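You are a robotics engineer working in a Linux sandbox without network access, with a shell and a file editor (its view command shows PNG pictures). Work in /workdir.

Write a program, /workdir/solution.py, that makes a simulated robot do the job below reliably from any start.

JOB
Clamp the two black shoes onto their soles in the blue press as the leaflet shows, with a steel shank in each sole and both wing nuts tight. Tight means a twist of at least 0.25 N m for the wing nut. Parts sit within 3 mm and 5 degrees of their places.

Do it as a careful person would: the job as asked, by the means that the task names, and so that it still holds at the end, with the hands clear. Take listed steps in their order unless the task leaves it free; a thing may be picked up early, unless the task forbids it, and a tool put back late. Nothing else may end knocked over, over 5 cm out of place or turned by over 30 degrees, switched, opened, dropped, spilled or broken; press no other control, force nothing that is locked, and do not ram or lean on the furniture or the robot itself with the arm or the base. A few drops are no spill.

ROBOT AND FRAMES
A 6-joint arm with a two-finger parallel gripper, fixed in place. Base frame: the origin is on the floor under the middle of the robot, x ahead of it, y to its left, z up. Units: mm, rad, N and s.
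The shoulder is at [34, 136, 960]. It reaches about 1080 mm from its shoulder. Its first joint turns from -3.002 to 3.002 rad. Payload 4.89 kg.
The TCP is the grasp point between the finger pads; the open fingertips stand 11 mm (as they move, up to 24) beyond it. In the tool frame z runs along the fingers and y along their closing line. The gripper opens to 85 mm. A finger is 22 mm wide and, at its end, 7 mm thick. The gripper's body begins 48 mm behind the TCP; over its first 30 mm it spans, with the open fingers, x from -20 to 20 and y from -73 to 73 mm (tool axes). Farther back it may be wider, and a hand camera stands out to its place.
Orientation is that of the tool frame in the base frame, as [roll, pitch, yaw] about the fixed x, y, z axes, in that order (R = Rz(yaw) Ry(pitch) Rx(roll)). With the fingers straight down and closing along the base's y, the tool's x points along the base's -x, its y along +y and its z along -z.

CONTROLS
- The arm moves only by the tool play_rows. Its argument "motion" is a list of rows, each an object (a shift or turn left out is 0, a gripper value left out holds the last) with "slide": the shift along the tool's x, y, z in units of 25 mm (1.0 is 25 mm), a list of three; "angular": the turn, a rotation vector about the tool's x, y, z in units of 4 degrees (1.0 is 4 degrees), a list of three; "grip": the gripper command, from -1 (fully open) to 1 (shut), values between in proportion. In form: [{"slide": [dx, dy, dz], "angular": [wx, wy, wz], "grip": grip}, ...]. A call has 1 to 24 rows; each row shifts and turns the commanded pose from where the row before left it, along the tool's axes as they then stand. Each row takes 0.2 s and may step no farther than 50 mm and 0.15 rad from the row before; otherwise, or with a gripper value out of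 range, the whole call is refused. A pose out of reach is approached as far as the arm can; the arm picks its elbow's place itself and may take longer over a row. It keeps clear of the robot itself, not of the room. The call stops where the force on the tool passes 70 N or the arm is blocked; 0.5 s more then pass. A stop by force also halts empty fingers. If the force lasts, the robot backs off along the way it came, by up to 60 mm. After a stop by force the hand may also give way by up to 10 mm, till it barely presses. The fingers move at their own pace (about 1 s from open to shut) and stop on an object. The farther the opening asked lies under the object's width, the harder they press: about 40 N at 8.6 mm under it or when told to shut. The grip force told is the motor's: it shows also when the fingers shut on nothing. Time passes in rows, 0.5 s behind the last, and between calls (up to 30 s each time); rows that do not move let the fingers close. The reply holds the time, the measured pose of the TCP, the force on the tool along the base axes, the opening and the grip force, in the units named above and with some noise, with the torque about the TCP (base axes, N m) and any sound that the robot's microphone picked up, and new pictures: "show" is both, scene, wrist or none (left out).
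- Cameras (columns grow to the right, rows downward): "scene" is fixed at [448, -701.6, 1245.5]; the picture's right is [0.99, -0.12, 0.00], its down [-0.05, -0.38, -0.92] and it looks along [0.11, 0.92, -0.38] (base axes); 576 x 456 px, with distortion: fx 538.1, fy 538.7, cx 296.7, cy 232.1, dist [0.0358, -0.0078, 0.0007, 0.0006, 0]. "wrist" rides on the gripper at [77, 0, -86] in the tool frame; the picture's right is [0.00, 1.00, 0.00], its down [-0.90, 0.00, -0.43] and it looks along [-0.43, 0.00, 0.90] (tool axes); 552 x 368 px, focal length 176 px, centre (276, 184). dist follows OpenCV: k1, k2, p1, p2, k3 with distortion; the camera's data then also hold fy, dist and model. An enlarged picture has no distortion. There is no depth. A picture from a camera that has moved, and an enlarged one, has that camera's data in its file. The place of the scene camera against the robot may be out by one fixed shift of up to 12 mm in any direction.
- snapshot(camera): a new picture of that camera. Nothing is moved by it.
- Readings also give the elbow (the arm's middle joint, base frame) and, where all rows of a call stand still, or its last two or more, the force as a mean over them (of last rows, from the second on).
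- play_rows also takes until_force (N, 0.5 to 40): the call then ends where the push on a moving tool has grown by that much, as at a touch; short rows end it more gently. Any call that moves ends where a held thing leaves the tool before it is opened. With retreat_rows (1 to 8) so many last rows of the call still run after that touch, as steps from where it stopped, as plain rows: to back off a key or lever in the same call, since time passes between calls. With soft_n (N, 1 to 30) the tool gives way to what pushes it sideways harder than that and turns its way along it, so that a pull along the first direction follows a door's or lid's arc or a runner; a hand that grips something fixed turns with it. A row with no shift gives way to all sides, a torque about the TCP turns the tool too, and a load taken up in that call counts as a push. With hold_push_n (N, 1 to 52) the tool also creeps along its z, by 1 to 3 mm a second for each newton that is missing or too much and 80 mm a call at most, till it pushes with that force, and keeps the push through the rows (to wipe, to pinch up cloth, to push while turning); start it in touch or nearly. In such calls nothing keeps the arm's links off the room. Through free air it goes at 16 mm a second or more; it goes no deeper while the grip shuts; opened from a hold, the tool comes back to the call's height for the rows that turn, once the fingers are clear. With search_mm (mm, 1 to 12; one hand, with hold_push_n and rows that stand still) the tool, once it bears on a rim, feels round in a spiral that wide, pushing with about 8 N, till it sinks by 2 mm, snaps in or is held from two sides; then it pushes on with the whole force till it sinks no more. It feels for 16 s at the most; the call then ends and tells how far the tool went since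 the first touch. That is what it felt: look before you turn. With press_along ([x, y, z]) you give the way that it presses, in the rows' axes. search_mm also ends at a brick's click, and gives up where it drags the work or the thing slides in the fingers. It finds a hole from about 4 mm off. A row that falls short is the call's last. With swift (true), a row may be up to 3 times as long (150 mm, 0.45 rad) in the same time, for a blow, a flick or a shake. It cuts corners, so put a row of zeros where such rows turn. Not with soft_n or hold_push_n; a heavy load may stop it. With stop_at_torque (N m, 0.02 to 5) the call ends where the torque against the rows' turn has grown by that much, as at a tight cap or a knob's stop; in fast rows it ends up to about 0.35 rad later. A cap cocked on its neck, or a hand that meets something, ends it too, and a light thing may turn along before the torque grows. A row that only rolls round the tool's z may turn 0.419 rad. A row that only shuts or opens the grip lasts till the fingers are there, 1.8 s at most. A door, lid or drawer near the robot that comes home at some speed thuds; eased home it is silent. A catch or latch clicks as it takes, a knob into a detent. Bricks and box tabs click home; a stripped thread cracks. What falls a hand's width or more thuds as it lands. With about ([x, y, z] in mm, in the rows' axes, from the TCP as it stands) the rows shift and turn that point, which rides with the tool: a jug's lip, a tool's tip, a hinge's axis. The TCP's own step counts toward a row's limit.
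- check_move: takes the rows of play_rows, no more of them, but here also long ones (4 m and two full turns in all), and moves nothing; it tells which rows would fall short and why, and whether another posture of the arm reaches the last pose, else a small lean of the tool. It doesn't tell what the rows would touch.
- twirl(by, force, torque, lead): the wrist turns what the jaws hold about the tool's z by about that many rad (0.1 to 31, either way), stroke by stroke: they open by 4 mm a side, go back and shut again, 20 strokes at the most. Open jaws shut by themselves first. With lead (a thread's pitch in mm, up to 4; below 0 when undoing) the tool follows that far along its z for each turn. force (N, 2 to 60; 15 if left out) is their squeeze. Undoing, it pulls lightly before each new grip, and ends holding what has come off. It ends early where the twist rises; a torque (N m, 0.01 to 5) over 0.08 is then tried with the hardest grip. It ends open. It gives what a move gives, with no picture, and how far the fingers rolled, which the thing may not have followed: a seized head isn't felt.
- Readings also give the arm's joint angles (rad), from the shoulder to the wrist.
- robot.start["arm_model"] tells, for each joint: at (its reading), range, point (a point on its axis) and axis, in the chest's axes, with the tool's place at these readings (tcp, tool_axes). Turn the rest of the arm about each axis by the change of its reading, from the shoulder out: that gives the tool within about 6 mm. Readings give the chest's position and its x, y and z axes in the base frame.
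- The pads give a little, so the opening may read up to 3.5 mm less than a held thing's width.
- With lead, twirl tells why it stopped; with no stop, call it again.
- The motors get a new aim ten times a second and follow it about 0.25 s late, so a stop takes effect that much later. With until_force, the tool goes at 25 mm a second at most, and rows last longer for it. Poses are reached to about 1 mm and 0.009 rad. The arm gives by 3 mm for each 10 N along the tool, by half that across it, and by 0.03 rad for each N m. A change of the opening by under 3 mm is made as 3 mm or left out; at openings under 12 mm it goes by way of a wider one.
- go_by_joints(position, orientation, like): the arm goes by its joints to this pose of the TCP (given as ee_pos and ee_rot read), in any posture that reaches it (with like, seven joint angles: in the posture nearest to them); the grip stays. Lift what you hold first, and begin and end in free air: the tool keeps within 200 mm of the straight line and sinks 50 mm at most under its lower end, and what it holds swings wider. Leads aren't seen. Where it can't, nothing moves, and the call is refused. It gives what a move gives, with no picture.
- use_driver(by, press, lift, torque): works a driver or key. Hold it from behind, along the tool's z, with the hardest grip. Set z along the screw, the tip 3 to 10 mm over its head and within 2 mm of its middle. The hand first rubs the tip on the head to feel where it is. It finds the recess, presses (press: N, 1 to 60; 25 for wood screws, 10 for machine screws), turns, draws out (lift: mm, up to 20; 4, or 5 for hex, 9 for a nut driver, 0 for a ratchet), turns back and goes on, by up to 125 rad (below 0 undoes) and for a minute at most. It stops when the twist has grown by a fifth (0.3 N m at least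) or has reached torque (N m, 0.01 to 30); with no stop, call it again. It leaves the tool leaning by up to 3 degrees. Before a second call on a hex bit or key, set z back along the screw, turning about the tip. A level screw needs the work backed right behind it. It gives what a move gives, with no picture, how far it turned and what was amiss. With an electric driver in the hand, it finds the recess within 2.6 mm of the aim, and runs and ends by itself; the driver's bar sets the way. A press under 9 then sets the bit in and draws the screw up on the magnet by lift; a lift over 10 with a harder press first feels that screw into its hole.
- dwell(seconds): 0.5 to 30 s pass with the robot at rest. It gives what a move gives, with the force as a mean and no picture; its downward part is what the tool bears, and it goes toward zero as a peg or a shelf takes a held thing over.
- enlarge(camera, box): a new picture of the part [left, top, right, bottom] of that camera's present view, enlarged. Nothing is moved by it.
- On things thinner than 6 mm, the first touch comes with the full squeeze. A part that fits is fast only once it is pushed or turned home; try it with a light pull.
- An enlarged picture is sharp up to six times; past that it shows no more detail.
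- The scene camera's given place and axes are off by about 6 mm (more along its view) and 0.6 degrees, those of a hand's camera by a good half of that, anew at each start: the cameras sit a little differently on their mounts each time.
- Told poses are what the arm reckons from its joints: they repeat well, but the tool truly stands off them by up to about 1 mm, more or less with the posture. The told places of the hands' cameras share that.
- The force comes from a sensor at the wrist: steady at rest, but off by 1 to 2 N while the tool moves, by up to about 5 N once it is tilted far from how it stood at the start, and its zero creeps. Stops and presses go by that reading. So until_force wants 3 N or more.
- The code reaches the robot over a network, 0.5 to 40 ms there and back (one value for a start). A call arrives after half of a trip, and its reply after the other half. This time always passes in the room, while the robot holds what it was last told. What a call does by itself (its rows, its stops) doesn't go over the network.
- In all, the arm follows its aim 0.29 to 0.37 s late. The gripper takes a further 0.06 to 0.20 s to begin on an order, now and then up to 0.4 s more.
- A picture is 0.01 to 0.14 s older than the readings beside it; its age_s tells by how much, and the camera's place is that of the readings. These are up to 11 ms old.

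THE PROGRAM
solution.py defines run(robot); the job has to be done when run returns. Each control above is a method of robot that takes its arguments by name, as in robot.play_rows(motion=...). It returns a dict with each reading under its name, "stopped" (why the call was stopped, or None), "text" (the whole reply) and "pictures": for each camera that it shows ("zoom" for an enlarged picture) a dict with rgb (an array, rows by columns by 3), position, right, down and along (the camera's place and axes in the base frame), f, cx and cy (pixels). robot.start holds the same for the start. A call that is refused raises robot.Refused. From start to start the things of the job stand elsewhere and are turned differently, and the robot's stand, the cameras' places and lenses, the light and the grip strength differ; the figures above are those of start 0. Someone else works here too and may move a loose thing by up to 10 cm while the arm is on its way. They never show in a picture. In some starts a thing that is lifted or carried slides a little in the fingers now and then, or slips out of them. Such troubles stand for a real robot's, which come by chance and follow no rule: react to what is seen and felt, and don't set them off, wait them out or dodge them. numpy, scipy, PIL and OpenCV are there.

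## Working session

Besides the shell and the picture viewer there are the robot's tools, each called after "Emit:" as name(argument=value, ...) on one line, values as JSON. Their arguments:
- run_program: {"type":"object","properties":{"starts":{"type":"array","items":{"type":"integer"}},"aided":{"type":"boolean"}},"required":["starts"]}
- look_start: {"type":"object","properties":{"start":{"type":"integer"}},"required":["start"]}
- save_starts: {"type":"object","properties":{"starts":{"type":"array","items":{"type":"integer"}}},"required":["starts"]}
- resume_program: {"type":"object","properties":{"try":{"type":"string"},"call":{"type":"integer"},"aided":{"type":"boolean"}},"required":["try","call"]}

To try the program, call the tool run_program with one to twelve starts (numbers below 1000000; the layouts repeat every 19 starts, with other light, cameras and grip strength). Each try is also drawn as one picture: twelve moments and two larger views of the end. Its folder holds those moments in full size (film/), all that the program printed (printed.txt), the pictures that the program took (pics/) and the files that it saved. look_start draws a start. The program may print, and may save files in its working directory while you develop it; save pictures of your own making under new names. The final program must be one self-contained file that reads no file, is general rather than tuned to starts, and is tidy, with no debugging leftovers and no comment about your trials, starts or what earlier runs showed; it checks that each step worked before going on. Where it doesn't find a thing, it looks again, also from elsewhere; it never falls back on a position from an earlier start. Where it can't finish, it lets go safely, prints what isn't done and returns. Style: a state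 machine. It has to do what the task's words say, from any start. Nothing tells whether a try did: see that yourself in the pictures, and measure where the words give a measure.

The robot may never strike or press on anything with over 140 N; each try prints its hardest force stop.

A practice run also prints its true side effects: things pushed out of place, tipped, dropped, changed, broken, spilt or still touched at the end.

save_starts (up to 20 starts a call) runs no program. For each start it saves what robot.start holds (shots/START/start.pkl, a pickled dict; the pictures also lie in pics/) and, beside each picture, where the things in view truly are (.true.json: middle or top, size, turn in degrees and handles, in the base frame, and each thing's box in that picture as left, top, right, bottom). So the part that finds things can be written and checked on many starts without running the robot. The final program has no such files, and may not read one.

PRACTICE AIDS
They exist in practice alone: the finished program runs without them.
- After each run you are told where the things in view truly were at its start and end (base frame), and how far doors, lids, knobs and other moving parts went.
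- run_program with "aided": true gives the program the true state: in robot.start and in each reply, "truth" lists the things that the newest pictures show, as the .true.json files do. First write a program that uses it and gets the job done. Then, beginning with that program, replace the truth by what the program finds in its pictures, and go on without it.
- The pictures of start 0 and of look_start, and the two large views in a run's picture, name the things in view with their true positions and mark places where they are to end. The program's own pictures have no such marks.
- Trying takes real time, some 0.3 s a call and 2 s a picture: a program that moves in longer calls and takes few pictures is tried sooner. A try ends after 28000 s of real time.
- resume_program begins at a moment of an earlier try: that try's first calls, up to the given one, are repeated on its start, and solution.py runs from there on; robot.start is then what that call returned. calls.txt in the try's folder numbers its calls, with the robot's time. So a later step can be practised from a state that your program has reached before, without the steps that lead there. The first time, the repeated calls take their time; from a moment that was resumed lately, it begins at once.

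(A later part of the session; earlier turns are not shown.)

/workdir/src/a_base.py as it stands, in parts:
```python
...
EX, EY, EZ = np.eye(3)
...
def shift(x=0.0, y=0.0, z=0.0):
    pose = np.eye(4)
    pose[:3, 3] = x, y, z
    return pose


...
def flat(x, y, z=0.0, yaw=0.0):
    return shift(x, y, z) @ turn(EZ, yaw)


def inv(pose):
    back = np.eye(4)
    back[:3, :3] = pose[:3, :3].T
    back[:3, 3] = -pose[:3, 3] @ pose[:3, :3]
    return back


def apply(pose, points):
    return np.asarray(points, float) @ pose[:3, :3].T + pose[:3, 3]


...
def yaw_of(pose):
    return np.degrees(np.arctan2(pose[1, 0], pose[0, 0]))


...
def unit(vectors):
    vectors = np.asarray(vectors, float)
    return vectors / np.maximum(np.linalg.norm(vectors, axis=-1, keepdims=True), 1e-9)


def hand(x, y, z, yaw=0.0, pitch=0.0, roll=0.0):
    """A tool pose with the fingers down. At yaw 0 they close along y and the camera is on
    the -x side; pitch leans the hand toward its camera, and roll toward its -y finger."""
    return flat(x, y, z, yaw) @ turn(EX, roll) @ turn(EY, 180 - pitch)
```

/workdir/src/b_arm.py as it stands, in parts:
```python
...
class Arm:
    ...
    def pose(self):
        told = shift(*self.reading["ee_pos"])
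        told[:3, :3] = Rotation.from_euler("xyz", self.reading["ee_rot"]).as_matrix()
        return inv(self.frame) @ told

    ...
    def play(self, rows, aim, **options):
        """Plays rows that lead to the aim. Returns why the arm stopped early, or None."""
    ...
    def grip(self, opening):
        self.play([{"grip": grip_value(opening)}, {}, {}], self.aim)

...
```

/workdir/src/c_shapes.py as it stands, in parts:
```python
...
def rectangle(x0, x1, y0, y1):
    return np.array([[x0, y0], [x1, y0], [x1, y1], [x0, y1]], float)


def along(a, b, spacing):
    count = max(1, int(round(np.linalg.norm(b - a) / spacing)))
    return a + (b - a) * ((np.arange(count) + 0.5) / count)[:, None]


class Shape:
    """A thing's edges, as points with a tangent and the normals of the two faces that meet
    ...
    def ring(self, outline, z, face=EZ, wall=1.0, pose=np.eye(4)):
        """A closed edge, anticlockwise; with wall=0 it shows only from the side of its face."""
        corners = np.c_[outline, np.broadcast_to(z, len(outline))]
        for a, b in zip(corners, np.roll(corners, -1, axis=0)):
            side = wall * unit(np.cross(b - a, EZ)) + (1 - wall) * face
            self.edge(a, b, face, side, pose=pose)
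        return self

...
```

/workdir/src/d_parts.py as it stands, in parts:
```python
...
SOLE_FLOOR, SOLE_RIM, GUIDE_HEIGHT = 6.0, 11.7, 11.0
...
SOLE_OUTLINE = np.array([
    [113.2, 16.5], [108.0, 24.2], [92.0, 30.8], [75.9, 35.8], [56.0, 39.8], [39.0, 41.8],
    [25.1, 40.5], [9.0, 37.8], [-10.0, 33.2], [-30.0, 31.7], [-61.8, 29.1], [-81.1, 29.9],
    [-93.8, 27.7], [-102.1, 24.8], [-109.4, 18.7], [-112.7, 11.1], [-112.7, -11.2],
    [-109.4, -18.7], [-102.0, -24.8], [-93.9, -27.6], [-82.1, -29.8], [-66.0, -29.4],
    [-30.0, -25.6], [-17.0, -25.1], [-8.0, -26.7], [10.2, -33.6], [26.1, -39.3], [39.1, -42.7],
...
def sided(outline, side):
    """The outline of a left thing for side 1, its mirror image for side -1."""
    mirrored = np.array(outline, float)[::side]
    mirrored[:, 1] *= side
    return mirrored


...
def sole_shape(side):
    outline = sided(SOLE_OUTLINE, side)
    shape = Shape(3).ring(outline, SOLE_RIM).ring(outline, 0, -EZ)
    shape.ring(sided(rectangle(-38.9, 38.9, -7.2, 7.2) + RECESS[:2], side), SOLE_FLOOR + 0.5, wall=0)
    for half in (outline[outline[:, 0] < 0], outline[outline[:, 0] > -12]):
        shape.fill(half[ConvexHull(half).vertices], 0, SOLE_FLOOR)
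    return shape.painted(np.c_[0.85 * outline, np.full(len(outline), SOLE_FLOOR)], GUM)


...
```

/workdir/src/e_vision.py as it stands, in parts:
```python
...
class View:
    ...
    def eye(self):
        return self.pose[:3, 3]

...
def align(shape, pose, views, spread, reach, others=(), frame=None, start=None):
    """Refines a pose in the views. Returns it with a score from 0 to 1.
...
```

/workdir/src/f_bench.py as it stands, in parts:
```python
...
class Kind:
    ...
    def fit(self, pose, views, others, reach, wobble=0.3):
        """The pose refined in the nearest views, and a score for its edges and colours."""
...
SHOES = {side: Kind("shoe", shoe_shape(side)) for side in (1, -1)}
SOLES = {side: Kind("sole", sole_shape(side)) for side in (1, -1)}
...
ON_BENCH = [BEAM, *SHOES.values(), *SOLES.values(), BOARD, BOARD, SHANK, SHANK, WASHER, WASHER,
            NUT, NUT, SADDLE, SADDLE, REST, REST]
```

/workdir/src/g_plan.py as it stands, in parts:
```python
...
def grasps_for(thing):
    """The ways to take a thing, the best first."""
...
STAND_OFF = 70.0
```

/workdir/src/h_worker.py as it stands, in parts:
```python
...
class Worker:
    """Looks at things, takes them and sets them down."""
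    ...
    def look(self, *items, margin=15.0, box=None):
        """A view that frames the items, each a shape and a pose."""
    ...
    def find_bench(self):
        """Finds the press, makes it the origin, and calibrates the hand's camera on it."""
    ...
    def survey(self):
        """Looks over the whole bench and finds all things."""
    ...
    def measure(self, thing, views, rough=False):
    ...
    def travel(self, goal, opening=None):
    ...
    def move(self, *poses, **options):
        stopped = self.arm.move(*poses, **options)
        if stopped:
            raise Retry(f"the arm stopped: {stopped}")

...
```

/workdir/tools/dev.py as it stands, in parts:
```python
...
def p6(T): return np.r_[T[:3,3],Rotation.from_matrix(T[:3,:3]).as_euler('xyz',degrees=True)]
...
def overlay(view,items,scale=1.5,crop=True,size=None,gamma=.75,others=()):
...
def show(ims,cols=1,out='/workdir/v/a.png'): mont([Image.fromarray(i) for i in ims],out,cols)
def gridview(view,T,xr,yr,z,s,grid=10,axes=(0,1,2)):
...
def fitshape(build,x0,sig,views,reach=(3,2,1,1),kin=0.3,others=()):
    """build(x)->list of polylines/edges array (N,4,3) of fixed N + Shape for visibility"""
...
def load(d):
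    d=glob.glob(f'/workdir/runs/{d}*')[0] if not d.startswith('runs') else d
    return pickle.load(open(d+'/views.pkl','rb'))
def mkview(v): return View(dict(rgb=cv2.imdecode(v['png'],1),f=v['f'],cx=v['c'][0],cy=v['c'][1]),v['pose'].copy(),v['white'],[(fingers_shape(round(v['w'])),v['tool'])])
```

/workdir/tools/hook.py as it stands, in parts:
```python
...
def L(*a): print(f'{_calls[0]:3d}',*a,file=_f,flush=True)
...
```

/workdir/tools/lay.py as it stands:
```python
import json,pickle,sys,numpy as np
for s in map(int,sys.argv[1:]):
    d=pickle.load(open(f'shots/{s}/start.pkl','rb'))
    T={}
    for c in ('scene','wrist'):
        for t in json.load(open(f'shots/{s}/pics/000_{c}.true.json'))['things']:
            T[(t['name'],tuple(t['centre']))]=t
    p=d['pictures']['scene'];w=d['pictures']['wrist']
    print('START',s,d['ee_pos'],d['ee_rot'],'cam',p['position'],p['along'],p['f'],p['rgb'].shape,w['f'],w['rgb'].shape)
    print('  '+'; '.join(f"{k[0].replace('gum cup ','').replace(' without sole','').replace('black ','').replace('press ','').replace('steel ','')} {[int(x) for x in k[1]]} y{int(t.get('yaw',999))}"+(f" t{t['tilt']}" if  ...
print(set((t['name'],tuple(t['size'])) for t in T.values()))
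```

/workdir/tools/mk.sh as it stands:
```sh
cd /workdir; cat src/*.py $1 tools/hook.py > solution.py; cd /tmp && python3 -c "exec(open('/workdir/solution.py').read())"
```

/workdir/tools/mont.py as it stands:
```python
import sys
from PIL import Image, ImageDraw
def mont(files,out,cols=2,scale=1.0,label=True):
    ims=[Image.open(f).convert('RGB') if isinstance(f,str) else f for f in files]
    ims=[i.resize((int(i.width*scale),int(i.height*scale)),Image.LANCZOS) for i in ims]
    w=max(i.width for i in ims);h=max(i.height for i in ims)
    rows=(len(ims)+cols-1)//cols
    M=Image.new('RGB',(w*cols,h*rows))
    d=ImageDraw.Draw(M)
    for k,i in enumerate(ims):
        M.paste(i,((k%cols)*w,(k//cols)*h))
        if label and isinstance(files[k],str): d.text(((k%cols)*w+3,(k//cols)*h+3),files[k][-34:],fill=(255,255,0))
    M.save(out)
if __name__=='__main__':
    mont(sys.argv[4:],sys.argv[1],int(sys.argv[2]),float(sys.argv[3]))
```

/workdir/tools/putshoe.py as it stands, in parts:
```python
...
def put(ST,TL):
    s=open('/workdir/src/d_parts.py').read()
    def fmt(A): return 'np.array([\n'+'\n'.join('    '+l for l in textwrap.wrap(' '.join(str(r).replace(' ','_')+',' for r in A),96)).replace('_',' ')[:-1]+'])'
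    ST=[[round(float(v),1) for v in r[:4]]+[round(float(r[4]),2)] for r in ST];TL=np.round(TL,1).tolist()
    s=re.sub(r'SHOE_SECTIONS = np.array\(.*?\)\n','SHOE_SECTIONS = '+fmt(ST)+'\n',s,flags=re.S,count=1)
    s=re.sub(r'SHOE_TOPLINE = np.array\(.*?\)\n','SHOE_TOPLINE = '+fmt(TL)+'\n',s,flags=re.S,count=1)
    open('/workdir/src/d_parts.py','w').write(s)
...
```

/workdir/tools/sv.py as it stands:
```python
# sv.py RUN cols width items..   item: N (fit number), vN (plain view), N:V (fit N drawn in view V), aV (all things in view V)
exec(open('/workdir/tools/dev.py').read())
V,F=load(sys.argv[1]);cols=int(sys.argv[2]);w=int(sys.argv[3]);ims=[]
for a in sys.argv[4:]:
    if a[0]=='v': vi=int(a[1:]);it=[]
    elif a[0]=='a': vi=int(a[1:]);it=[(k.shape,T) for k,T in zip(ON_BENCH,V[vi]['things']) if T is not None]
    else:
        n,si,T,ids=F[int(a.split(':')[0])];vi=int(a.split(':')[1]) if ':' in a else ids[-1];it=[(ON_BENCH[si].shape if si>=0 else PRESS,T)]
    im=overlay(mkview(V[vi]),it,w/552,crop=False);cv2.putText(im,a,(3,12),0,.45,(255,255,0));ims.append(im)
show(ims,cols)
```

```bash
cd /workdir && cat tools/dev.py; python3 tools/lay.py 16; cat runs/012_start16/log.txt | tail -40; ls runs/012_start16
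```

```text
import glob,pickle,json,sys,time
from PIL import Image
sys.path.insert(0,'/workdir/tools')
from mont import mont
for f in sorted(glob.glob('/workdir/src/*.py')): exec(compile(open(f).read(),f,'exec'))
np.set_printoptions(precision=2,suppress=True,linewidth=200)
def p6(T): return np.r_[T[:3,3],Rotation.from_matrix(T[:3,:3]).as_euler('xyz',degrees=True)]
def loadpics(d):
    out=[]
    for f in sorted(glob.glob(d+'/pics/*zoom.png')):
        p=json.load(open(f[:-3]+'json'));p['rgb']=np.array(Image.open(f).convert('RGB'));out.append(p)
    return out
def overlay(view,items,scale=1.5,crop=True,size=None,gamma=.75,others=()):
    P=[view.project(apply(T,view.edges_of(S,T,others)[0][:,0])) for S,T in items]
    P=np.concatenate(P) if P else np.zeros((0,2))
    lo,hi=np.zeros(2),view.size.astype(float)
    if crop and len(P): lo=np.maximum(P.min(0)-15,0);hi=np.minimum(P.max(0)+15,view.size)
    if size: scale=min(size[0]/(hi-lo)[0],size[1]/(hi-lo)[1])
    M=np.array([[scale,0,-lo[0]*scale],[0,scale,-lo[1]*scale]])
    im=cv2.warpAffine((255*(view.rgb/255)**gamma).astype(np.uint8),M,tuple(((hi-lo)*scale).astype(int)),flags=cv2.INTER_CUBIC)
    for p in (P-lo)*scale: cv2.circle(im,tuple(np.round(p*4).astype(int)),3,(0,255,0),-1,cv2.LINE_AA,2)
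    return im
def show(ims,cols=1,out='/workdir/v/a.png'): mont([Image.fromarray(i) for i in ims],out,cols)
def gridview(view,T,xr,yr,z,s,grid=10,axes=(0,1,2)):
    xs=np.arange(xr[0],xr[1],1/s);ys=np.arange(yr[1],yr[0],-1/s)
    X,Y=np.meshgrid(xs,ys);P=np.zeros(X.shape+(3,));P[...,axes[0]]=X;P[...,axes[1]]=Y;P[...,axes[2]]=z
    im=np.clip(sample(view.rgb,view.project(apply(T,P)),cv2.INTER_CUBIC),0,255)
    if not grid: return im
    im=(255*(im/255.)**.75).astype(np.uint8)
    for x in range(int(np.ceil(xr[0]/grid))*grid,xr[1],grid):
        for y in range(int(np.ceil(yr[0]/grid))*grid,yr[1],grid):
            c=(int(round((x-xr[0])*s)),int(round((yr[1]-y)*s)));cv2.circle(im,c,1 if x and y else 2,(0,255,255),-1)
        if x%(2*grid)==0: cv2.putText(im,str(x),(int((x-xr[0])*s)-8,10),0,.35,(255,0,0))
    for y in range(int(np.ceil(yr[0]/grid))*grid,yr[1],grid):
        cv2.putText(im,str(y),(0,int((yr[1]-y)*s)+3),0,.35,(255,0,0))
    return im
def fitshape(build,x0,sig,views,reach=(3,2,1,1),kin=0.3,others=()):
    """build(x)->list of polylines/edges array (N,4,3) of fixed N + Shape for visibility"""
    x0=np.array(x0,float);n=len(x0);x=np.r_[x0,np.zeros(3*len(views))];x0=x.copy();sig=np.r_[np.broadcast_to(sig,n),[kin]*3*len(views)]
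    for r in reach:
      for it in range(3):
        global along
        old=along;counts=[]
        def rec(a,b,s):
            p=old(a,b,s);counts.append(len(p));return p
        along=rec;S=build(x[:n]);var=[]
        for k in range(n):
            itc=iter(counts)
            def rep(a,b,s):
                c=next(itc);return a+(b-a)*((np.arange(c)+.5)/c)[:,None]
            along=rep;xx=x[:n].copy();xx[k]+=1e-3*sig[k];var.append(build(xx).points)
        along=old
        A=[];B=[];W=[]
        for i,v in enumerate(views):
            e,_=v.edges_of(S,np.eye(4),others)
            if len(e)<3: continue
            key={p.tobytes():j for j,p in enumerate(S.points)};idx=[key[p.tobytes()] for p in e[:,0]]
            px,nr=v.trace(e,inv(v.pose));sc=v.focal/np.linalg.norm(e[:,0].mean(0)-v.eye);w=max(.8,r*sc/2)
            o,s,cr=v.crossings(px,nr,2.5*w);ww=cr*np.sqrt(s)*np.exp(-.5*(o/w)**2);j=ww.argmax(1);o=o[np.arange(len(j)),j];ww=ww.max(1);ww=ww/(ww+.3)
            J=np.zeros((len(e),len(x)))
            for k in range(n): J[:,k]=1e3*((v.project(var[k][idx])-px)*nr).sum(1)
            for k in range(3): J[:,n+3*i+k]=((v.project(e[:,0]+np.eye(3)[k]*kin)-px)*nr).sum(1)
            A.append(J);B.append(o);W.append(ww)
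        A,B,W=map(np.concatenate,(A,B,W))
        st=np.linalg.solve((A.T*W)@A+np.eye(len(x))*2,A.T@(W*B)-2*(x-x0)/sig)*sig
        x+=st
        for i,v in enumerate(views): v.pose[:3,3]-=st[n+3*i:n+3*i+3]
    print('rms px',np.sqrt((W*B*B).sum()/W.sum()),'w',W.mean(),'kin',np.abs(x[n:]).max())
    return x[:n]
def getv(*names):
    V=pickle.load(open('/workdir/views.pkl','rb'));return [View(V[n][0],inv(V[n][1])@told_pose(V[n][0])@V[n][2]) for n in names]
def logs():
    out={}
    for f in glob.glob('/workdir/runs/00[89]_*/log.pkl')+glob.glob('/workdir/runs/010_*/log.pkl'): out[int(f.split('start')[1].split('/')[0])]=f
    return dict(sorted(out.items()))
def load(d):
    d=glob.glob(f'/workdir/runs/{d}*')[0] if not d.startswith('runs') else d
    return pickle.load(open(d+'/views.pkl','rb'))
def mkview(v): return View(dict(rgb=cv2.imdecode(v['png'],1),f=v['f'],cx=v['c'][0],cy=v['c'][1]),v['pose'].copy(),v['white'],[(fingers_shape(round(v['w'])),v['tool'])])
START 16 [433.8, 205.3, 1051.6] [-3.141, 0.0, 3.142] cam [ 127.  -142.5 2275.6] [ 0.1748  0.2711 -0.9465] 613.2 (456, 576, 3) 175.9 (368, 552, 3)
  leaflet [603, 514, 873] y-45; left shoe [244, 678, 777] y44; left sole [306, 581, 746] y45; beam [314, 474, 749] y45; saddle [147, 751, 777] y53; saddle [909, 128, 752] y31 t90; washer [155, 500, 759] y-45; washer [583, 51, 759] y-45; right shoe [750, 139, 777] y44; right sole [670, 217, 746] y45; right hardware board [570, 64, 752] y-45; shank [95, 560, 759] y-45; shank [523, 110, 759] y-45; wing nut [73, 512, 751] y-57; wing nut [652, 137, 751] y-135
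{('right hardware board', (220.0, 56.0, 24.0)), ('press beam', (262.0, 28.0, 18.0)), ('right gum cup sole', (227.0, 86.0, 12.0)), ('left gum cup sole', (227.0, 86.0, 12.0)), ('press saddle', (168.0, 24.0, 62.0)), ('steel shank', (76.0, 12.0, 3.0)), ('left black shoe without sole', (219.0, 78.0, 75.0)), ('leaflet', (420.0, 193.0, 265.0)), ('right black shoe without sole', (219.0, 78.0, 75.0)), ('press washer', (26.0, 26.0, 2.0)), ('wing nut', (45.0, 20.0, 22.0))}
 34   #10 search washer v [6] -114.4 -313.5 19.4 -0.0 -0.0 0.0 s=0.94 | err [ 0.1 -0.2  1.4] 0.0 tilt 0
 34   #11 search wing nut v [6] -5.0 -301.1 0.3 -0.1 -0.0 0.0 s=0.79 | err [-0.2  0.4  0.2] 0.1 tilt 0
 34   #12 search wing nut v [6] -149.4 373.2 -0.5 0.1 0.1 78.5 s=0.74 | err [-1.  -0.2 -0.6] 0.6 tilt 0
 34   #13 search saddle v [6] 72.6 489.1 37.7 0.5 0.5 7.5 s=0.83 | err [-0.5 -0.7  0.8] -0.4 tilt 0
 34   #14 search saddle v [6] 169.8 -489.6 12.5 89.7 -0.5 -13.4 s=0.76 | err [-0.5 -0.1  0.5] 0.6 tilt 90
 34   #15 search rest v [6] 32.1 -448.4 1.0 0.1 -0.1 0.0 s=0.87 | err [ -42.4 -938.2    0.8] -7.9 tilt 0
 34   #16 search rest v [6] 73.8 489.1 0.8 -0.3 -0.1 7.4 s=0.76 | err [-0.7 -0.6  0.6] -0.6 tilt 0
 34 plan 7.495953381928016 0.0 50.0 22.1 0.0 0.0 0.0
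 34 TAKE sole 64.8 257.8 0.4 -0.3 -0.6 -0.3 tool 4.6 258.1 21.2 -0.3 -0.6 -0.3 w 58.5 cpu 30
 37   #17 polish sole v [7] 65.0 257.4 0.5 -0.2 -0.2 0.2 s=0.81 | err [ 0.2 -0.3  0.4] 0.3 tilt 0
 38    play  4.0 258.1 91.7 -0.1 -0.7 -0.2 w 72.5 ff 0.0 F [0.  1.2 0.4] M [-0.19, 0.02, 0.03] 
 41   #18 fit sole v [8] 65.0 257.4 0.6 0.1 -0.2 0.1 s=0.80 | err [ 0.2 -0.4  0.4] 0.2 tilt 0
 42    play {'until_force': 8} 6.0 257.2 21.7 0.3 -0.5 0.4 w 72.5 ff 0.0 F [-0.6  0.7  0.4] M [-0.11, -0.08, 0.02] 
 44   #19 fit sole v [9] 65.0 257.4 0.5 0.6 -0.2 0.0 s=0.79 | err [ 0.1 -0.4  0.3] 0.1 tilt 0
 45    play  5.5 257.0 23.1 0.3 -0.3 0.1 w 51.5 ff 36.1 F [-0.5  0.8  3.2] M [-0.06, 0.23, 0.0] 
 48   #20 held -3.4 -0.8 15.1 -0.8 -7.9 -2.7 | sole v [10] 70.9 259.5 23.9 1.1 -8.1 2.7 s=0.51 | err [ 5.3  3.  -4.2] 2.8 tilt 0
 51   #21 held -3.7 -1.6 17.3 -0.2 -9.4 -2.9 | sole v [11] 0.4 48.8 48.1 -0.7 -1.8 0.2 s=0.50 | err [ 4.9  1.8 -6. ] 3.3 tilt 8
 54   #22 held -3.8 -1.6 17.5 -0.6 -9.4 -2.8 | sole v [12] -0.1 50.0 36.2 0.3 0.0 -0.3 s=0.52 | err [ 5.3  2.2 -5.9] 2.7 tilt 10
 55    play {'until_force': 4} -60.9 51.5 59.2 -0.9 9.3 -3.0 w 51.5 ff 34.9 F [-0.2  0.4  0.2] M [-0.02, -0.13, 0.05] 
 57   #23 held -1.5 -1.3 18.3 -1.4 -13.9 -2.2 | sole v [13] -1.1 49.5 24.3 0.9 -4.5 -0.7 s=0.59 | err [ 3.2  2.3 -6.8] 3.4 tilt 5
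 58    play  -60.9 51.5 59.2 -0.9 9.4 -3.0 w 72.5 ff 0.1 F [-0.7  0.1  0.3] M [-0.0, -0.11, 0.02] 
 61    play  -49.6 52.4 127.6 -0.9 9.4 -3.0 w 85.0 ff 0.1 F [-0.3  0.6 -0.1] M [-0.13, -0.08, 0.02] 
 63   #24 polish sole v [14] -4.7 48.3 26.8 -0.7 2.5 -0.8 s=0.83 | err [ 0.3 -0.2  0.6] 1.2 tilt 2
 63 plan inf None
 63 Traceback (most recent call last):
  File "solution.py", line 1309, in run
    try: _run(Spy(robot))
         ~~~~^^^^^^^^^^^^
  File "solution.py", line 1233, in run
    so={s:do(SOLES[s],s,[shift(0,s*SOLE_Y,PAD_TOP)],11) for s in (1,-1)}
          ~~^^^^^^^^^^^^^^^^^^^^^^^^^^^^^^^^^^^^^^^^^^^
  File "solution.py", line 1230, in do
    w.take(th,g);w.set_down(goal,entry,drop);w.let_go();th.step=1
    ~~~~~~^^^^^^
  File "solution.py", line 1299, in _t
    L('TAKE',thing.kind.name,p6(thing.pose),'tool',tp6(thing.pose@grasp.pose),'w',grasp.width,f'cpu {time.process_time()-_t0:.0f}');return _tk(w,thing,grasp,*a,**k)
                                                                  ^^^^^^^^^^
AttributeError: 'NoneType' object has no attribute 'pose'

 63 cpu 32
calls.txt
film
film.png
log.txt
pics
printed.txt
solution.py
views.pkl
```

View /workdir/start0/pics/000_scene.png

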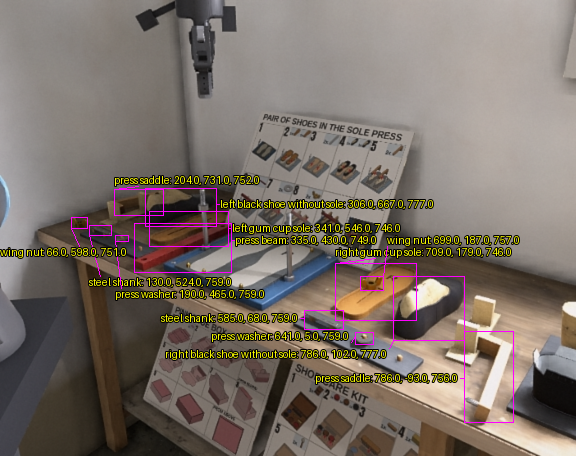

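```bash
cd /workdir && python3 tools/sv.py 012 2 700 19 20 v10 23
```

```text
(no output)
```

View /workdir/v/a.png

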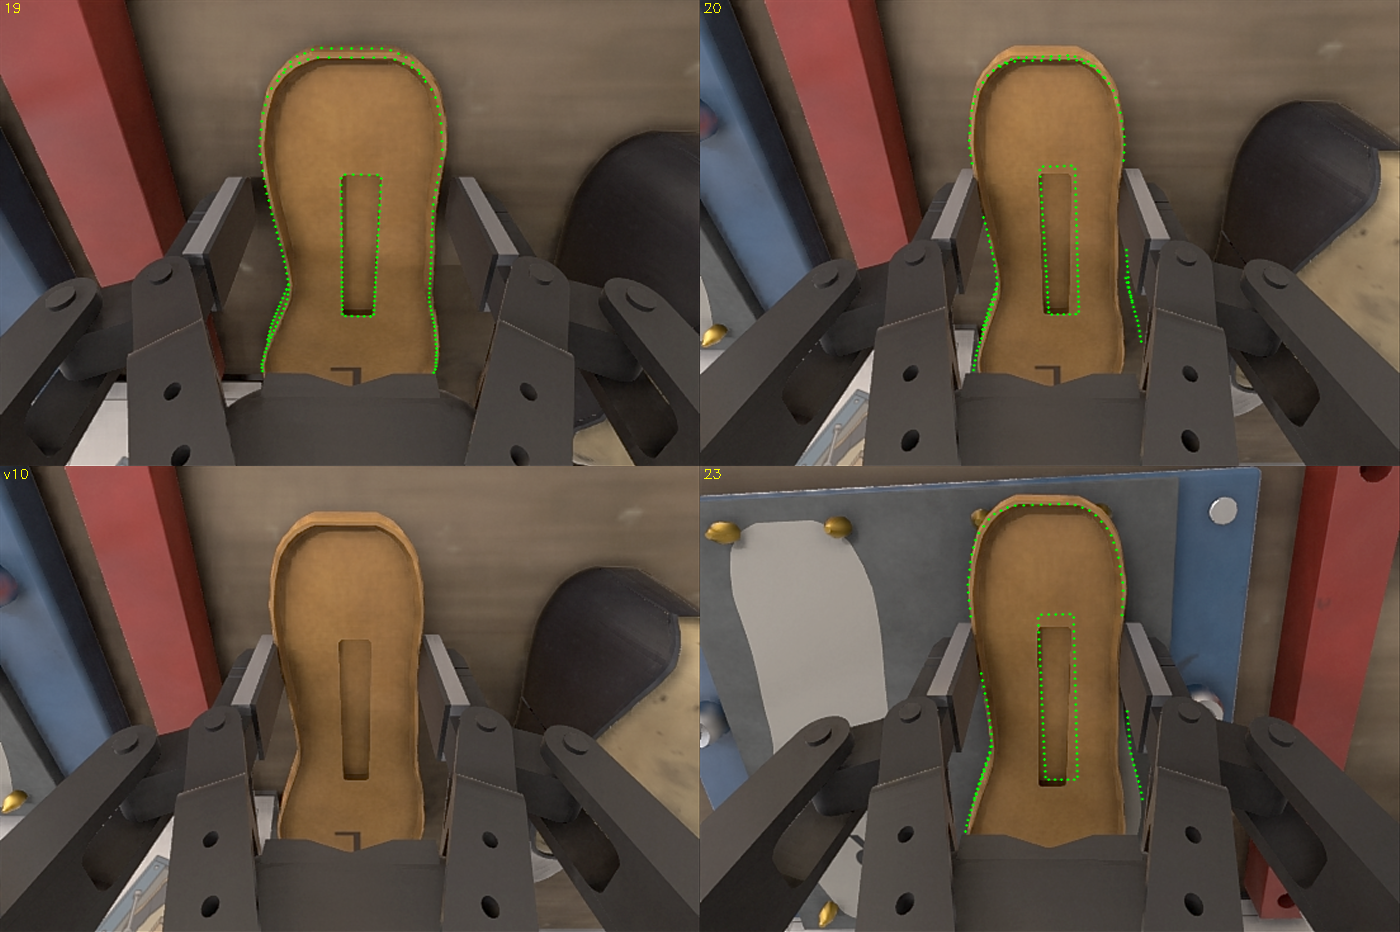

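```bash
cd /workdir && cat > /tmp/t.py <<'E'
exec(open('/workdir/tools/dev.py').read())
V,F=load('012')
T=flat(64.85,257.75,0,-0.1)
ims=[]
for i in (7,8,9):
    v=mkview(V[i]);print(v.focal,p6(inv(T)@v.pose))
    ims.append(gridview(v,T,(-120,120),(-48,48),11.7,5.5,grid=10))
show(ims,1)
print([ (t['name'],apply(inv(V[9]['frame']),t['centre']),t['yaw']-yaw_of(V[9]['frame']),t) for t in V[9]['truth'] if 'left gum' in t['name']])
E
python3 /tmp/t.py
```

```text
341.9 [-139.02    0.49  173.68  153.86    0.21   89.88]
287.2 [-136.57   -0.51  129.46  154.44    0.44   90.39]
259.6 [-136.72   -1.73  104.21  154.04   -0.2    90.4 ]
[('left gum cup sole', array([ 65.07, 257.16,   5.99]), np.float64(-0.06141070579516139), {'name': 'left gum cup sole', 'centre': [306.0, 581.0, 746.0], 'size': [227.0, 86.0, 12.0], 'yaw': 45.0, 'tilt': 0, 'foot_top_z': [740.0, 752.0]})]
```

View /workdir/v/a.png

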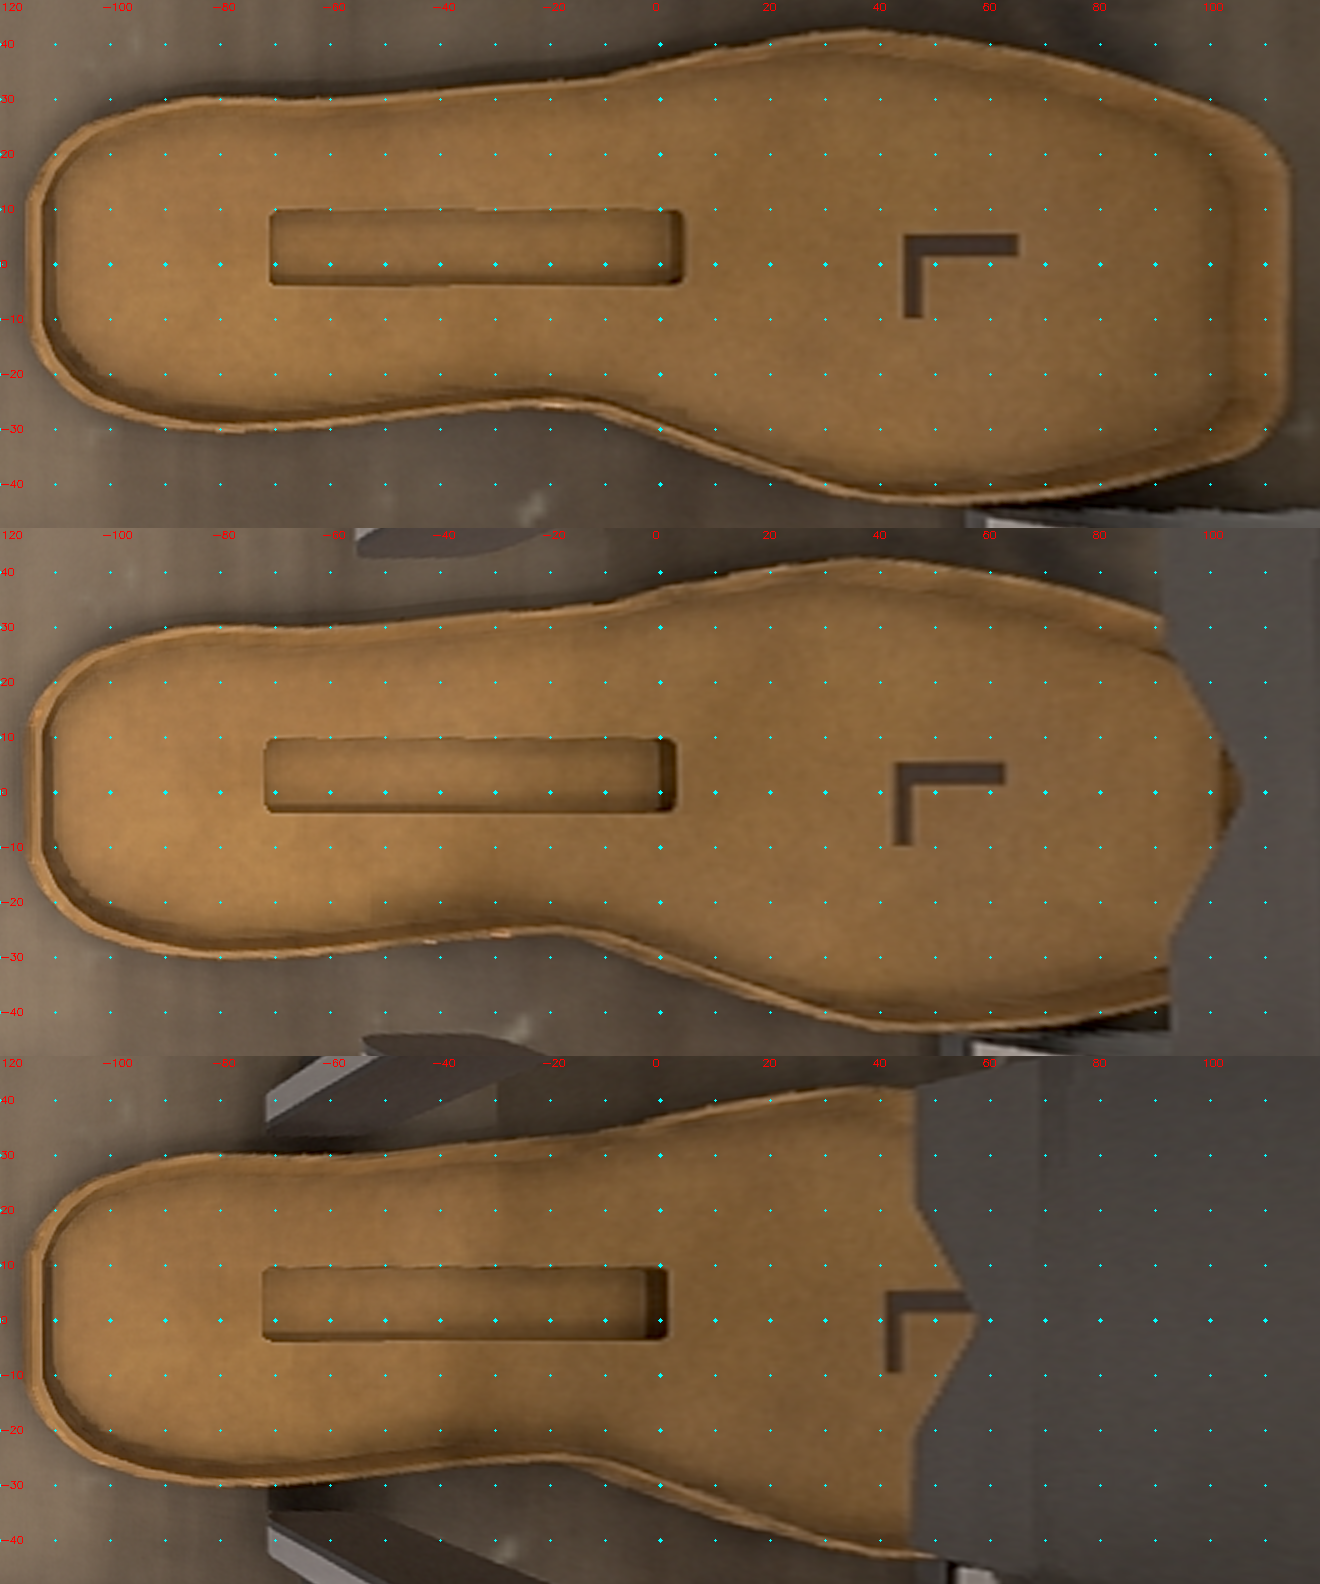

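```bash
cd /workdir && python3 - <<'E'
import re
p='src/c_shapes.py';s=open(p).read()
s=s.replace('''def along(a, b, spacing):''','''def inset(outline, depth):
    """An anticlockwise outline moved inward."""
    tangents = unit(unit(np.roll(outline, -1, axis=0) - outline) + unit(outline - np.roll(outline, 1, axis=0)))
    return outline + depth * tangents[:, ::-1] * [-1, 1]


def along(a, b, spacing):''')
open(p,'w').write(s)
E
cat > /tmp/t.py <<'E'
exec(open('/workdir/tools/dev.py').read())
V,F=load('012')
T=flat(65.0,257.4,0,-0.06)
views=[mkview(V[i]) for i in (4,5,6,7,8,9)]
for v in views:
    v.pose=inv(T)@v.pose;v.blockers=[(s,inv(T)@p) for s,p in v.blockers]
others=[(k.shape,inv(T)@p) for k,p in zip(ON_BENCH,V[7]['things']) if k.name in('shoe','beam')]
N=len(SOLE_OUTLINE)
def build(x):
    o=inset(SOLE_OUTLINE,x[0]+x[10:,None])
    s=Shape(2).ring(o,x[1]).ring(inset(o,x[9]),0,-EZ).ring(inset(o,x[2]),x[1],wall=0).ring(inset(o,x[3]),x[4],wall=0)
    s.ring(rectangle(*x[5:9]),x[4],wall=0)
    return s
x0=np.r_[-.4,12,1.3,3.6,6,-69.1,8.7,-3.5,10.9,0,np.zeros(N)]
x=fitshape(build,x0,np.r_[[.5]*10,[.3]*N],views,reach=(.7,.5,.5),others=others)
print(x)
S=build(x)
print(np.round(inset(SOLE_OUTLINE,x[0]+x[10:,None]),1).tolist())
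show([overlay(v,[(S,np.eye(4))],size=(700,800)) for v in (views[3],views[5])],2)
E
python3 /tmp/t.py
```

```text
rms px 0.634212132614724 w 0.7893384526873426 kin 0.7669466283680382
[ -0.92  11.56   1.24   2.83   6.48 -69.51   8.61  -4.02  10.42   0.7   -0.14  -0.34  -0.45  -0.45  -0.26  -0.27  -0.18  -0.26  -0.15  -0.1   -0.02   0.21  -0.18  -0.07   0.89   0.66   0.56  -0.37
  -0.14  -0.02   0.31   0.31   0.36   0.14   0.06  -0.15  -0.24   0.14   0.17  -0.06  -0.06  -0.18  -0.02   0.11]
[[114.2, 16.8], [108.8, 25.2], [92.5, 32.1], [76.2, 37.1], [56.2, 41.0], [39.0, 43.0], [25.0, 41.6], [8.8, 39.0], [-10.2, 34.3], [-30.1, 32.7], [-61.8, 30.0], [-81.1, 30.6], [-94.1, 28.8], [-102.6, 25.7], [-109.4, 18.7], [-113.0, 11.2], [-113.1, -11.3], [-110.4, -19.5], [-102.5, -25.7], [-94.1, -28.5], [-82.1, -30.4], [-66.0, -30.0], [-30.0, -26.2], [-17.1, -25.9], [-8.2, -27.5], [9.8, -34.6], [25.8, -40.4], [39.0, -43.5], [56.0, -43.7], [74.1, -42.5], [93.1, -38.7], [102.6, -36.0], [111.9, -29.8], [114.0, -24.9]]
```

View /workdir/v/a.png

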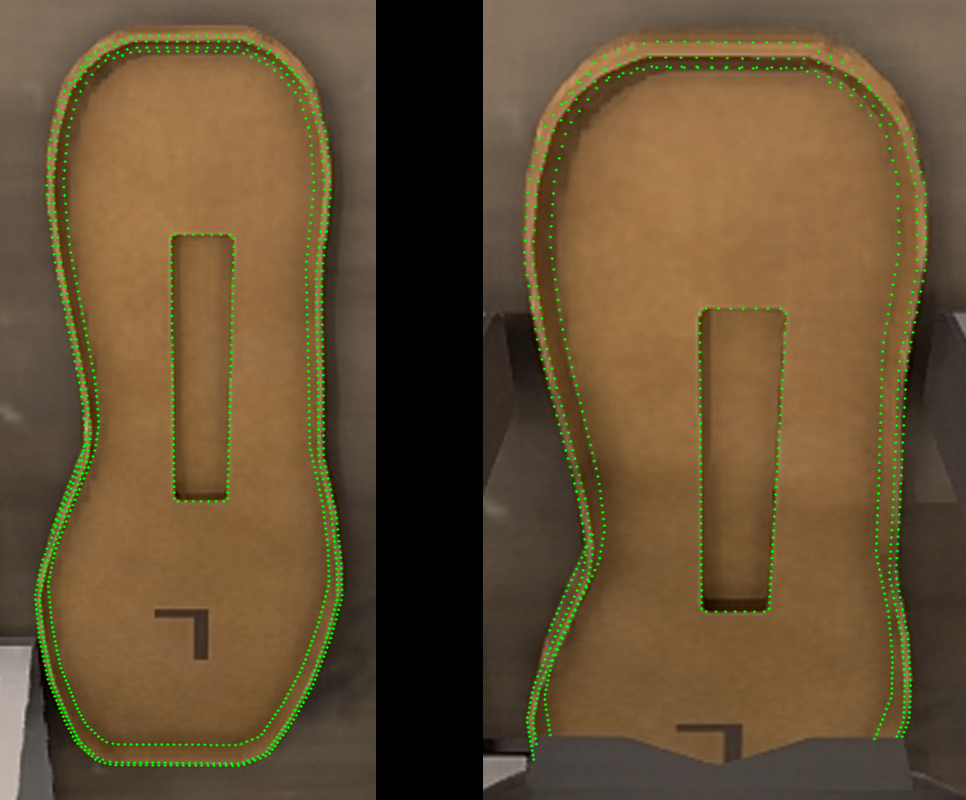

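```bash
cd /workdir && python3 - <<'E'
p='src/d_parts.py';s=open(p).read()
s=s.replace('''    outline = sided(SOLE_OUTLINE, side)
    shape = Shape(3).ring(outline, SOLE_RIM).ring(outline, 0, -EZ)
''','''    outline = inset(sided(SOLE_OUTLINE, side), -0.6) - [0.25, 0]
    shape = Shape(3).ring(outline, SOLE_RIM).ring(outline, 0, -EZ).ring(inset(outline, 1.3), SOLE_RIM, wall=0)
    shape.spacing = 1.5
''')
open(p,'w').write(s)
E
cat > /tmp/t.py <<'E'
exec(open('/workdir/tools/dev.py').read())
V,F=load('012')
K=SOLES[1]
for i in (7,8,9):
    v=mkview(V[i]);r=K.fit(flat(65,257.4,0),[v],[],2);print(i,p6(r[0]),r[1])
ih=inv(V[9]['tool'])@r[0]
for i in (10,11,12,13):
    v=mkview(V[i]);tool=V[i]['tool']
    for reach in (1,2,3,5):
        t=time.time()
        r=align(K.shape,tool@ih,[v],np.r_[2,.7,2,np.radians([1,4,1])],reach,[],tool)
        print(i,reach,p6(inv(tool)@r[0]@inv(ih)),p6(r[0]),r[1],time.time()-t)
    print([ (apply(inv(V[i]['frame']),t['centre']),t['yaw']-yaw_of(V[i]['frame']),t['tilt']) for t in V[i]['truth'] if 'left gum' in t['name']])
E
python3 /tmp/t.py
```

```text
7 [ 64.43 257.7    0.8    0.09  -0.15   0.03] 0.8265916398534834
8 [ 64.54 257.76   0.37   0.05  -0.12  -0.01] 0.809134852517692
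9 [ 64.91 257.83   0.2    0.04  -0.2   -0.01] 0.780016249586726
10 1 [-0.57  0.27  1.41  0.79 -0.33  0.64] [ 64.51 256.57  28.63  -0.75  -0.25  -0.94] 0.25468248432779395 0.05037641525268555
10 2 [-2.72  0.09  8.18 -0.88 -4.34 -3.09] [ 67.94 260.96  26.08   0.93  -4.27   2.78] 0.41988333884110957 0.024890422821044922
10 3 [-5.27 -0.03 11.52 -0.11 -5.56 -3.  ] [ 70.88 260.48  24.02   0.18  -5.5    2.67] 0.47528906288283873 0.024987220764160156
10 5 [-6.93 -1.56 14.62  1.91 -6.89 -1.67] [ 73.   256.78  22.33  -1.83  -6.83   1.32] 0.43900851062206997 0.026575565338134766
[(array([ 65.07, 255.75,  33.99]), np.float64(-0.06141070579516139), 0)]
11 1 [-0.46  0.6   0.91  0.18  0.07  0.91] [-6.1  47.4  54.47 -1.92  7.97 -4.15] 0.25718710646075593 0.05232071876525879
11 2 [-0.45  0.61  0.84  0.31  0.12  0.77] [-6.12 47.5  54.49 -2.04  8.02 -4.01] 0.25865343750416175 0.025431156158447266
11 3 [-3.12  0.02 12.23  0.12 -7.27 -2.99] [-1.53 50.65 50.12 -1.28  0.71 -0.1 ] 0.44853733652363836 0.02530193328857422
11 5 [-5.13 -1.47 13.29  0.23 -6.78 -3.86] [ 0.04 49.91 48.32 -1.28  1.21  0.76] 0.45149626653788083 0.026968955993652344
[(array([-4.45, 46.52, 60.  ]), np.float64(-3.0614107057951614), 8)]
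12 1 [-0.5   0.25  1.05  0.19  0.12  0.83] [-6.56 48.27 42.77 -1.45  9.8  -4.48] 0.2537606462697732 0.05114340782165527
12 2 [-0.9   0.2   2.3  -0.88 -0.58  1.12] [-5.98 48.29 42.13 -0.42  9.11 -4.75] 0.26400899799651684 0.02517104148864746
12 3 [-3.56 -1.29 11.98  1.03 -6.64 -1.11] [-1.98 48.11 38.09 -1.92  3.06 -2.44] 0.32852789428981444 0.025776386260986328
12 5 [-4.67 -1.15 13.53  1.04 -7.13 -3.84] [-0.87 51.1  36.85 -1.47  2.6   0.29] 0.4284098137333255 0.027060747146606445
[(array([-5.16, 47.22, 48.  ]), np.float64(-3.0614107057951614), 10)]
13 1 [-0.74  0.53  2.71  0.57 -1.67  0.09] [-5.57 48.58 26.49 -1.8   8.03 -3.46] 0.2932989937121101 0.050393104553222656
13 2 [-2.04  0.15  8.18 -0.54 -7.16 -1.38] [-2.52 50.04 26.27 -0.41  2.57 -1.91] 0.4148203720272065 0.023924589157104492
13 3 [-3.38  0.08  8.23 -0.01 -8.62 -1.84] [-0.6  50.19 27.48 -0.86  1.11 -1.44] 0.46865273486624714 0.024364471435546875
13 5 [ -2.48  -0.15  12.61   1.28 -12.75  -2.27] [-0.71 49.95 27.57 -2.05 -3.02 -0.98] 0.505565823144192 0.025795698165893555
[(array([-4.45, 46.52, 37.  ]), np.float64(-4.061410705795161), 5)]
```

```bash
cd /workdir && cat > /tmp/t.py <<'E'
exec(open('/workdir/tools/dev.py').read())
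import copy
V,F=load('012')
K=SOLES[1]
v=mkview(V[9]);r=K.fit(flat(65,257.4,0),[v],[],2)
ih=inv(V[9]['tool'])@r[0]
ims=[]
for i in (10,12):
    v=mkview(V[i]);tool=V[i]['tool']
    for sc in (.82,.85,.88,.91,.94):
        S=copy.copy(K.shape);S.edges=S.edges.copy();S.edges[:,0,1]*=sc
        r=align(S,tool@ih,[v],np.r_[2,.7,2,np.radians([1,2,1])],1.5,[],tool)
        print(i,sc,p6(inv(tool)@r[0]@inv(ih)),p6(r[0]),r[1])
for i in (9,10,12):
    ims.append(gridview(mkview(V[i]),V[i]['tool']@ih,(-130,80),(-48,48),11.7,5,grid=10))
show(ims,1)
E
python3 /tmp/t.py
```

```text
10 0.82 [-0.06 -1.66 -0.29 -0.07  0.72 -0.86] [ 63.58 256.5   29.25   0.11   0.8    0.57] 0.7703170341944531
10 0.85 [-0.82 -1.69  2.16  0.06 -0.65 -0.96] [ 64.87 256.54  28.21  -0.02  -0.57   0.67] 0.7895173800433605
10 0.88 [-1.61 -1.85  5.22 -0.08 -2.39 -0.69] [ 66.3  256.17  26.95   0.13  -2.31   0.39] 0.7314437582848539
10 0.91 [-2.62 -1.65  8.33  1.01 -4.2  -0.59] [ 67.92 255.86  25.74  -0.94  -4.13   0.27] 0.664658201755701
10 0.94 [-3.57 -1.   11.3   3.47 -5.9  -0.45] [ 69.38 255.43  24.6   -3.39  -5.84   0.1 ] 0.589827706786497
12 0.82 [-0.01 -1.66 -0.44 -0.22  0.86 -0.83] [-7.22 48.26 43.62 -0.76 10.57 -2.8 ] 0.7289833303978175
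12 0.85 [-0.83 -1.67  2.08  0.06 -0.52 -0.92] [-6.06 48.17 42.3  -1.02  9.19 -2.69] 0.7486864979885127
12 0.88 [-1.53 -1.69  5.03  0.41 -2.14 -0.73] [-5.01 47.74 40.84 -1.39  7.57 -2.86] 0.6739313423852702
12 0.91 [-2.43 -1.69  7.87  0.76 -3.84 -0.63] [-3.75 47.42 39.56 -1.74  5.86 -2.95] 0.6001834729421587
12 0.94 [-0.77 -0.04  2.21 -0.9  -0.58  0.42] [-6.06 48.79 42.24 -0.28  9.12 -4.04] 0.3359373032104837
```

View /workdir/v/a.png

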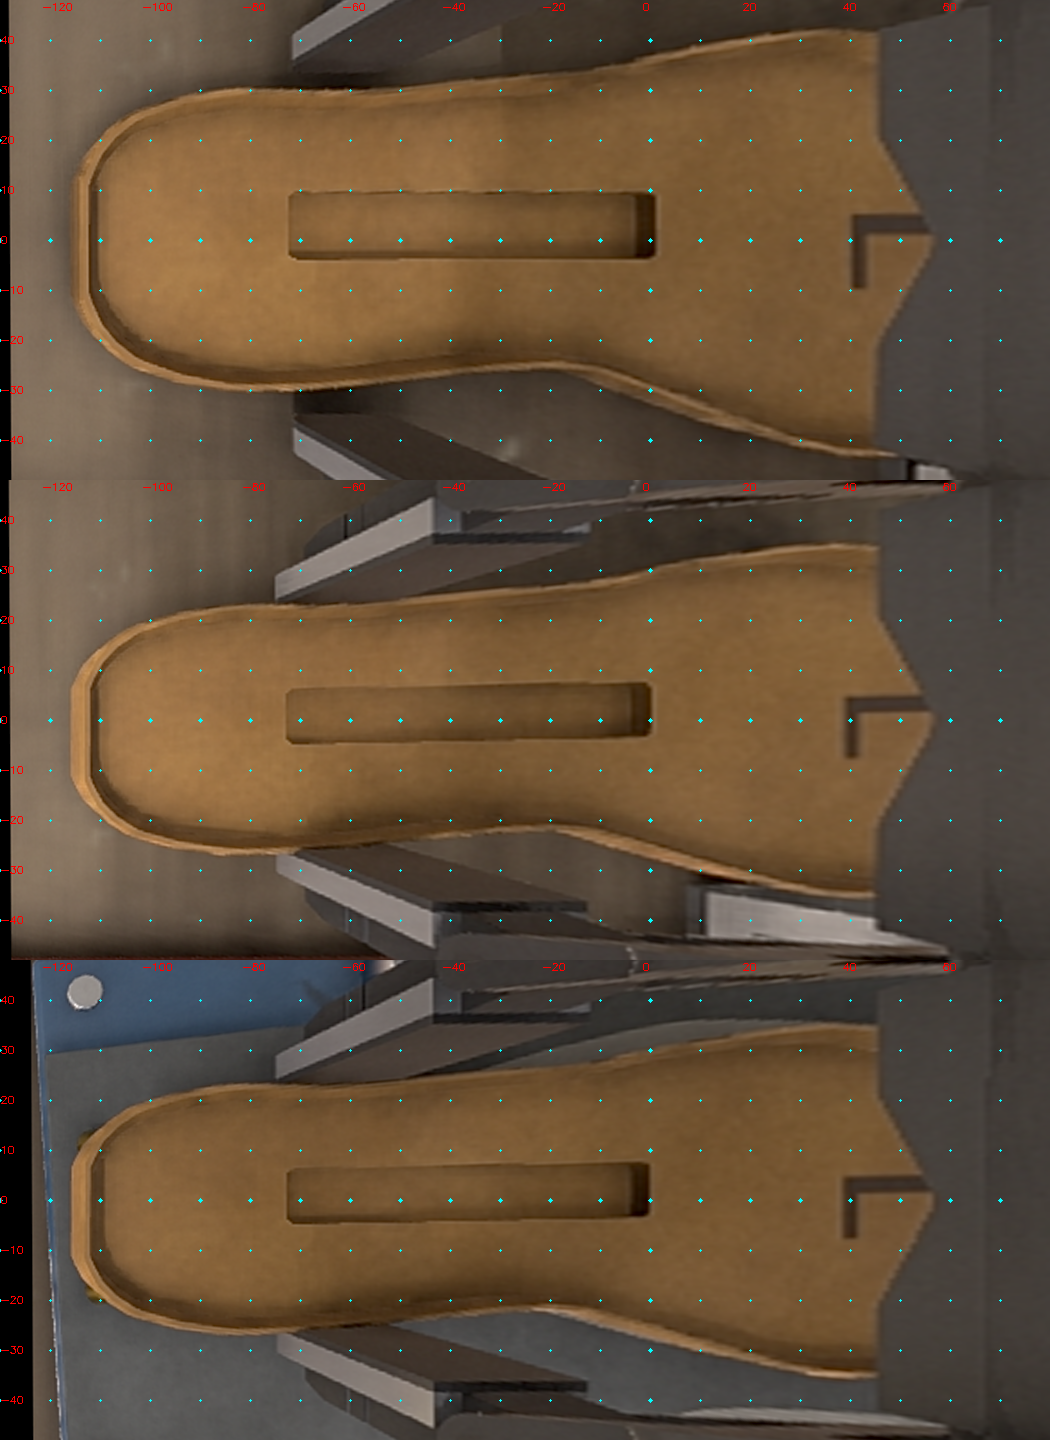

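```bash
cd /workdir && cat > /tmp/e.py <<'E'
SEEN=.3
def run(robot):
    w=Worker(robot);w.find_bench();w.survey();arm=w.arm
    for kind in (SOLES[1],SHOES[1]):
        th=[t for t in w.things if t.kind is kind][0]
        g=grasps_for(th)[0];T=th.pose
        w.travel(T@g.pose@shift(z=-STAND_OFF),85)
        w.measure(th,[w.look((th.shape,th.pose))],rough=True);T=th.pose
        if kind is SHOES[1]:
            for p in (hand(-40,0,150,180),hand(0,0,150,90),hand(0,0,150,-90),hand(0,0,150),hand(-100,0,110,0,25),hand(-60,0,130)):
                try: w.travel(T@p)
                except Retry: continue
                w.measure(th,[w.look((th.shape,th.pose))])
            w.travel(T@g.pose@shift(z=-STAND_OFF),85)
        arm.grip(g.opening)
        w.move(T@g.pose@shift(z=-25),step=15);w.measure(th,[w.look((th.shape,th.pose))])
        w.move(T@g.pose,step=5,until_force=8)
        w.measure(th,[w.look((th.shape,th.pose))])
        A=arm.aim
        for u in (3,6,9,13,90):
            arm.grip(max(0,g.width-u))
            w.move(shift(z=8)@A,step=4);arm.play([{}]*5,arm.aim,show='none')
            v=w.look((th.shape,shift(z=8)@th.pose));L('view',v.id,u)
            w.move(A,step=4)
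        arm.grip(g.opening);arm.play([{}]*5,arm.aim,show='none')
        w.move(T@g.pose@shift(z=-STAND_OFF),step=15)
E
bash tools/mk.sh /tmp/e.py; cat runs/012_start16/printed.txt
```

```text
                               ^^^^^^^^^^
AttributeError: 'NoneType' object has no attribute 'pose'
```

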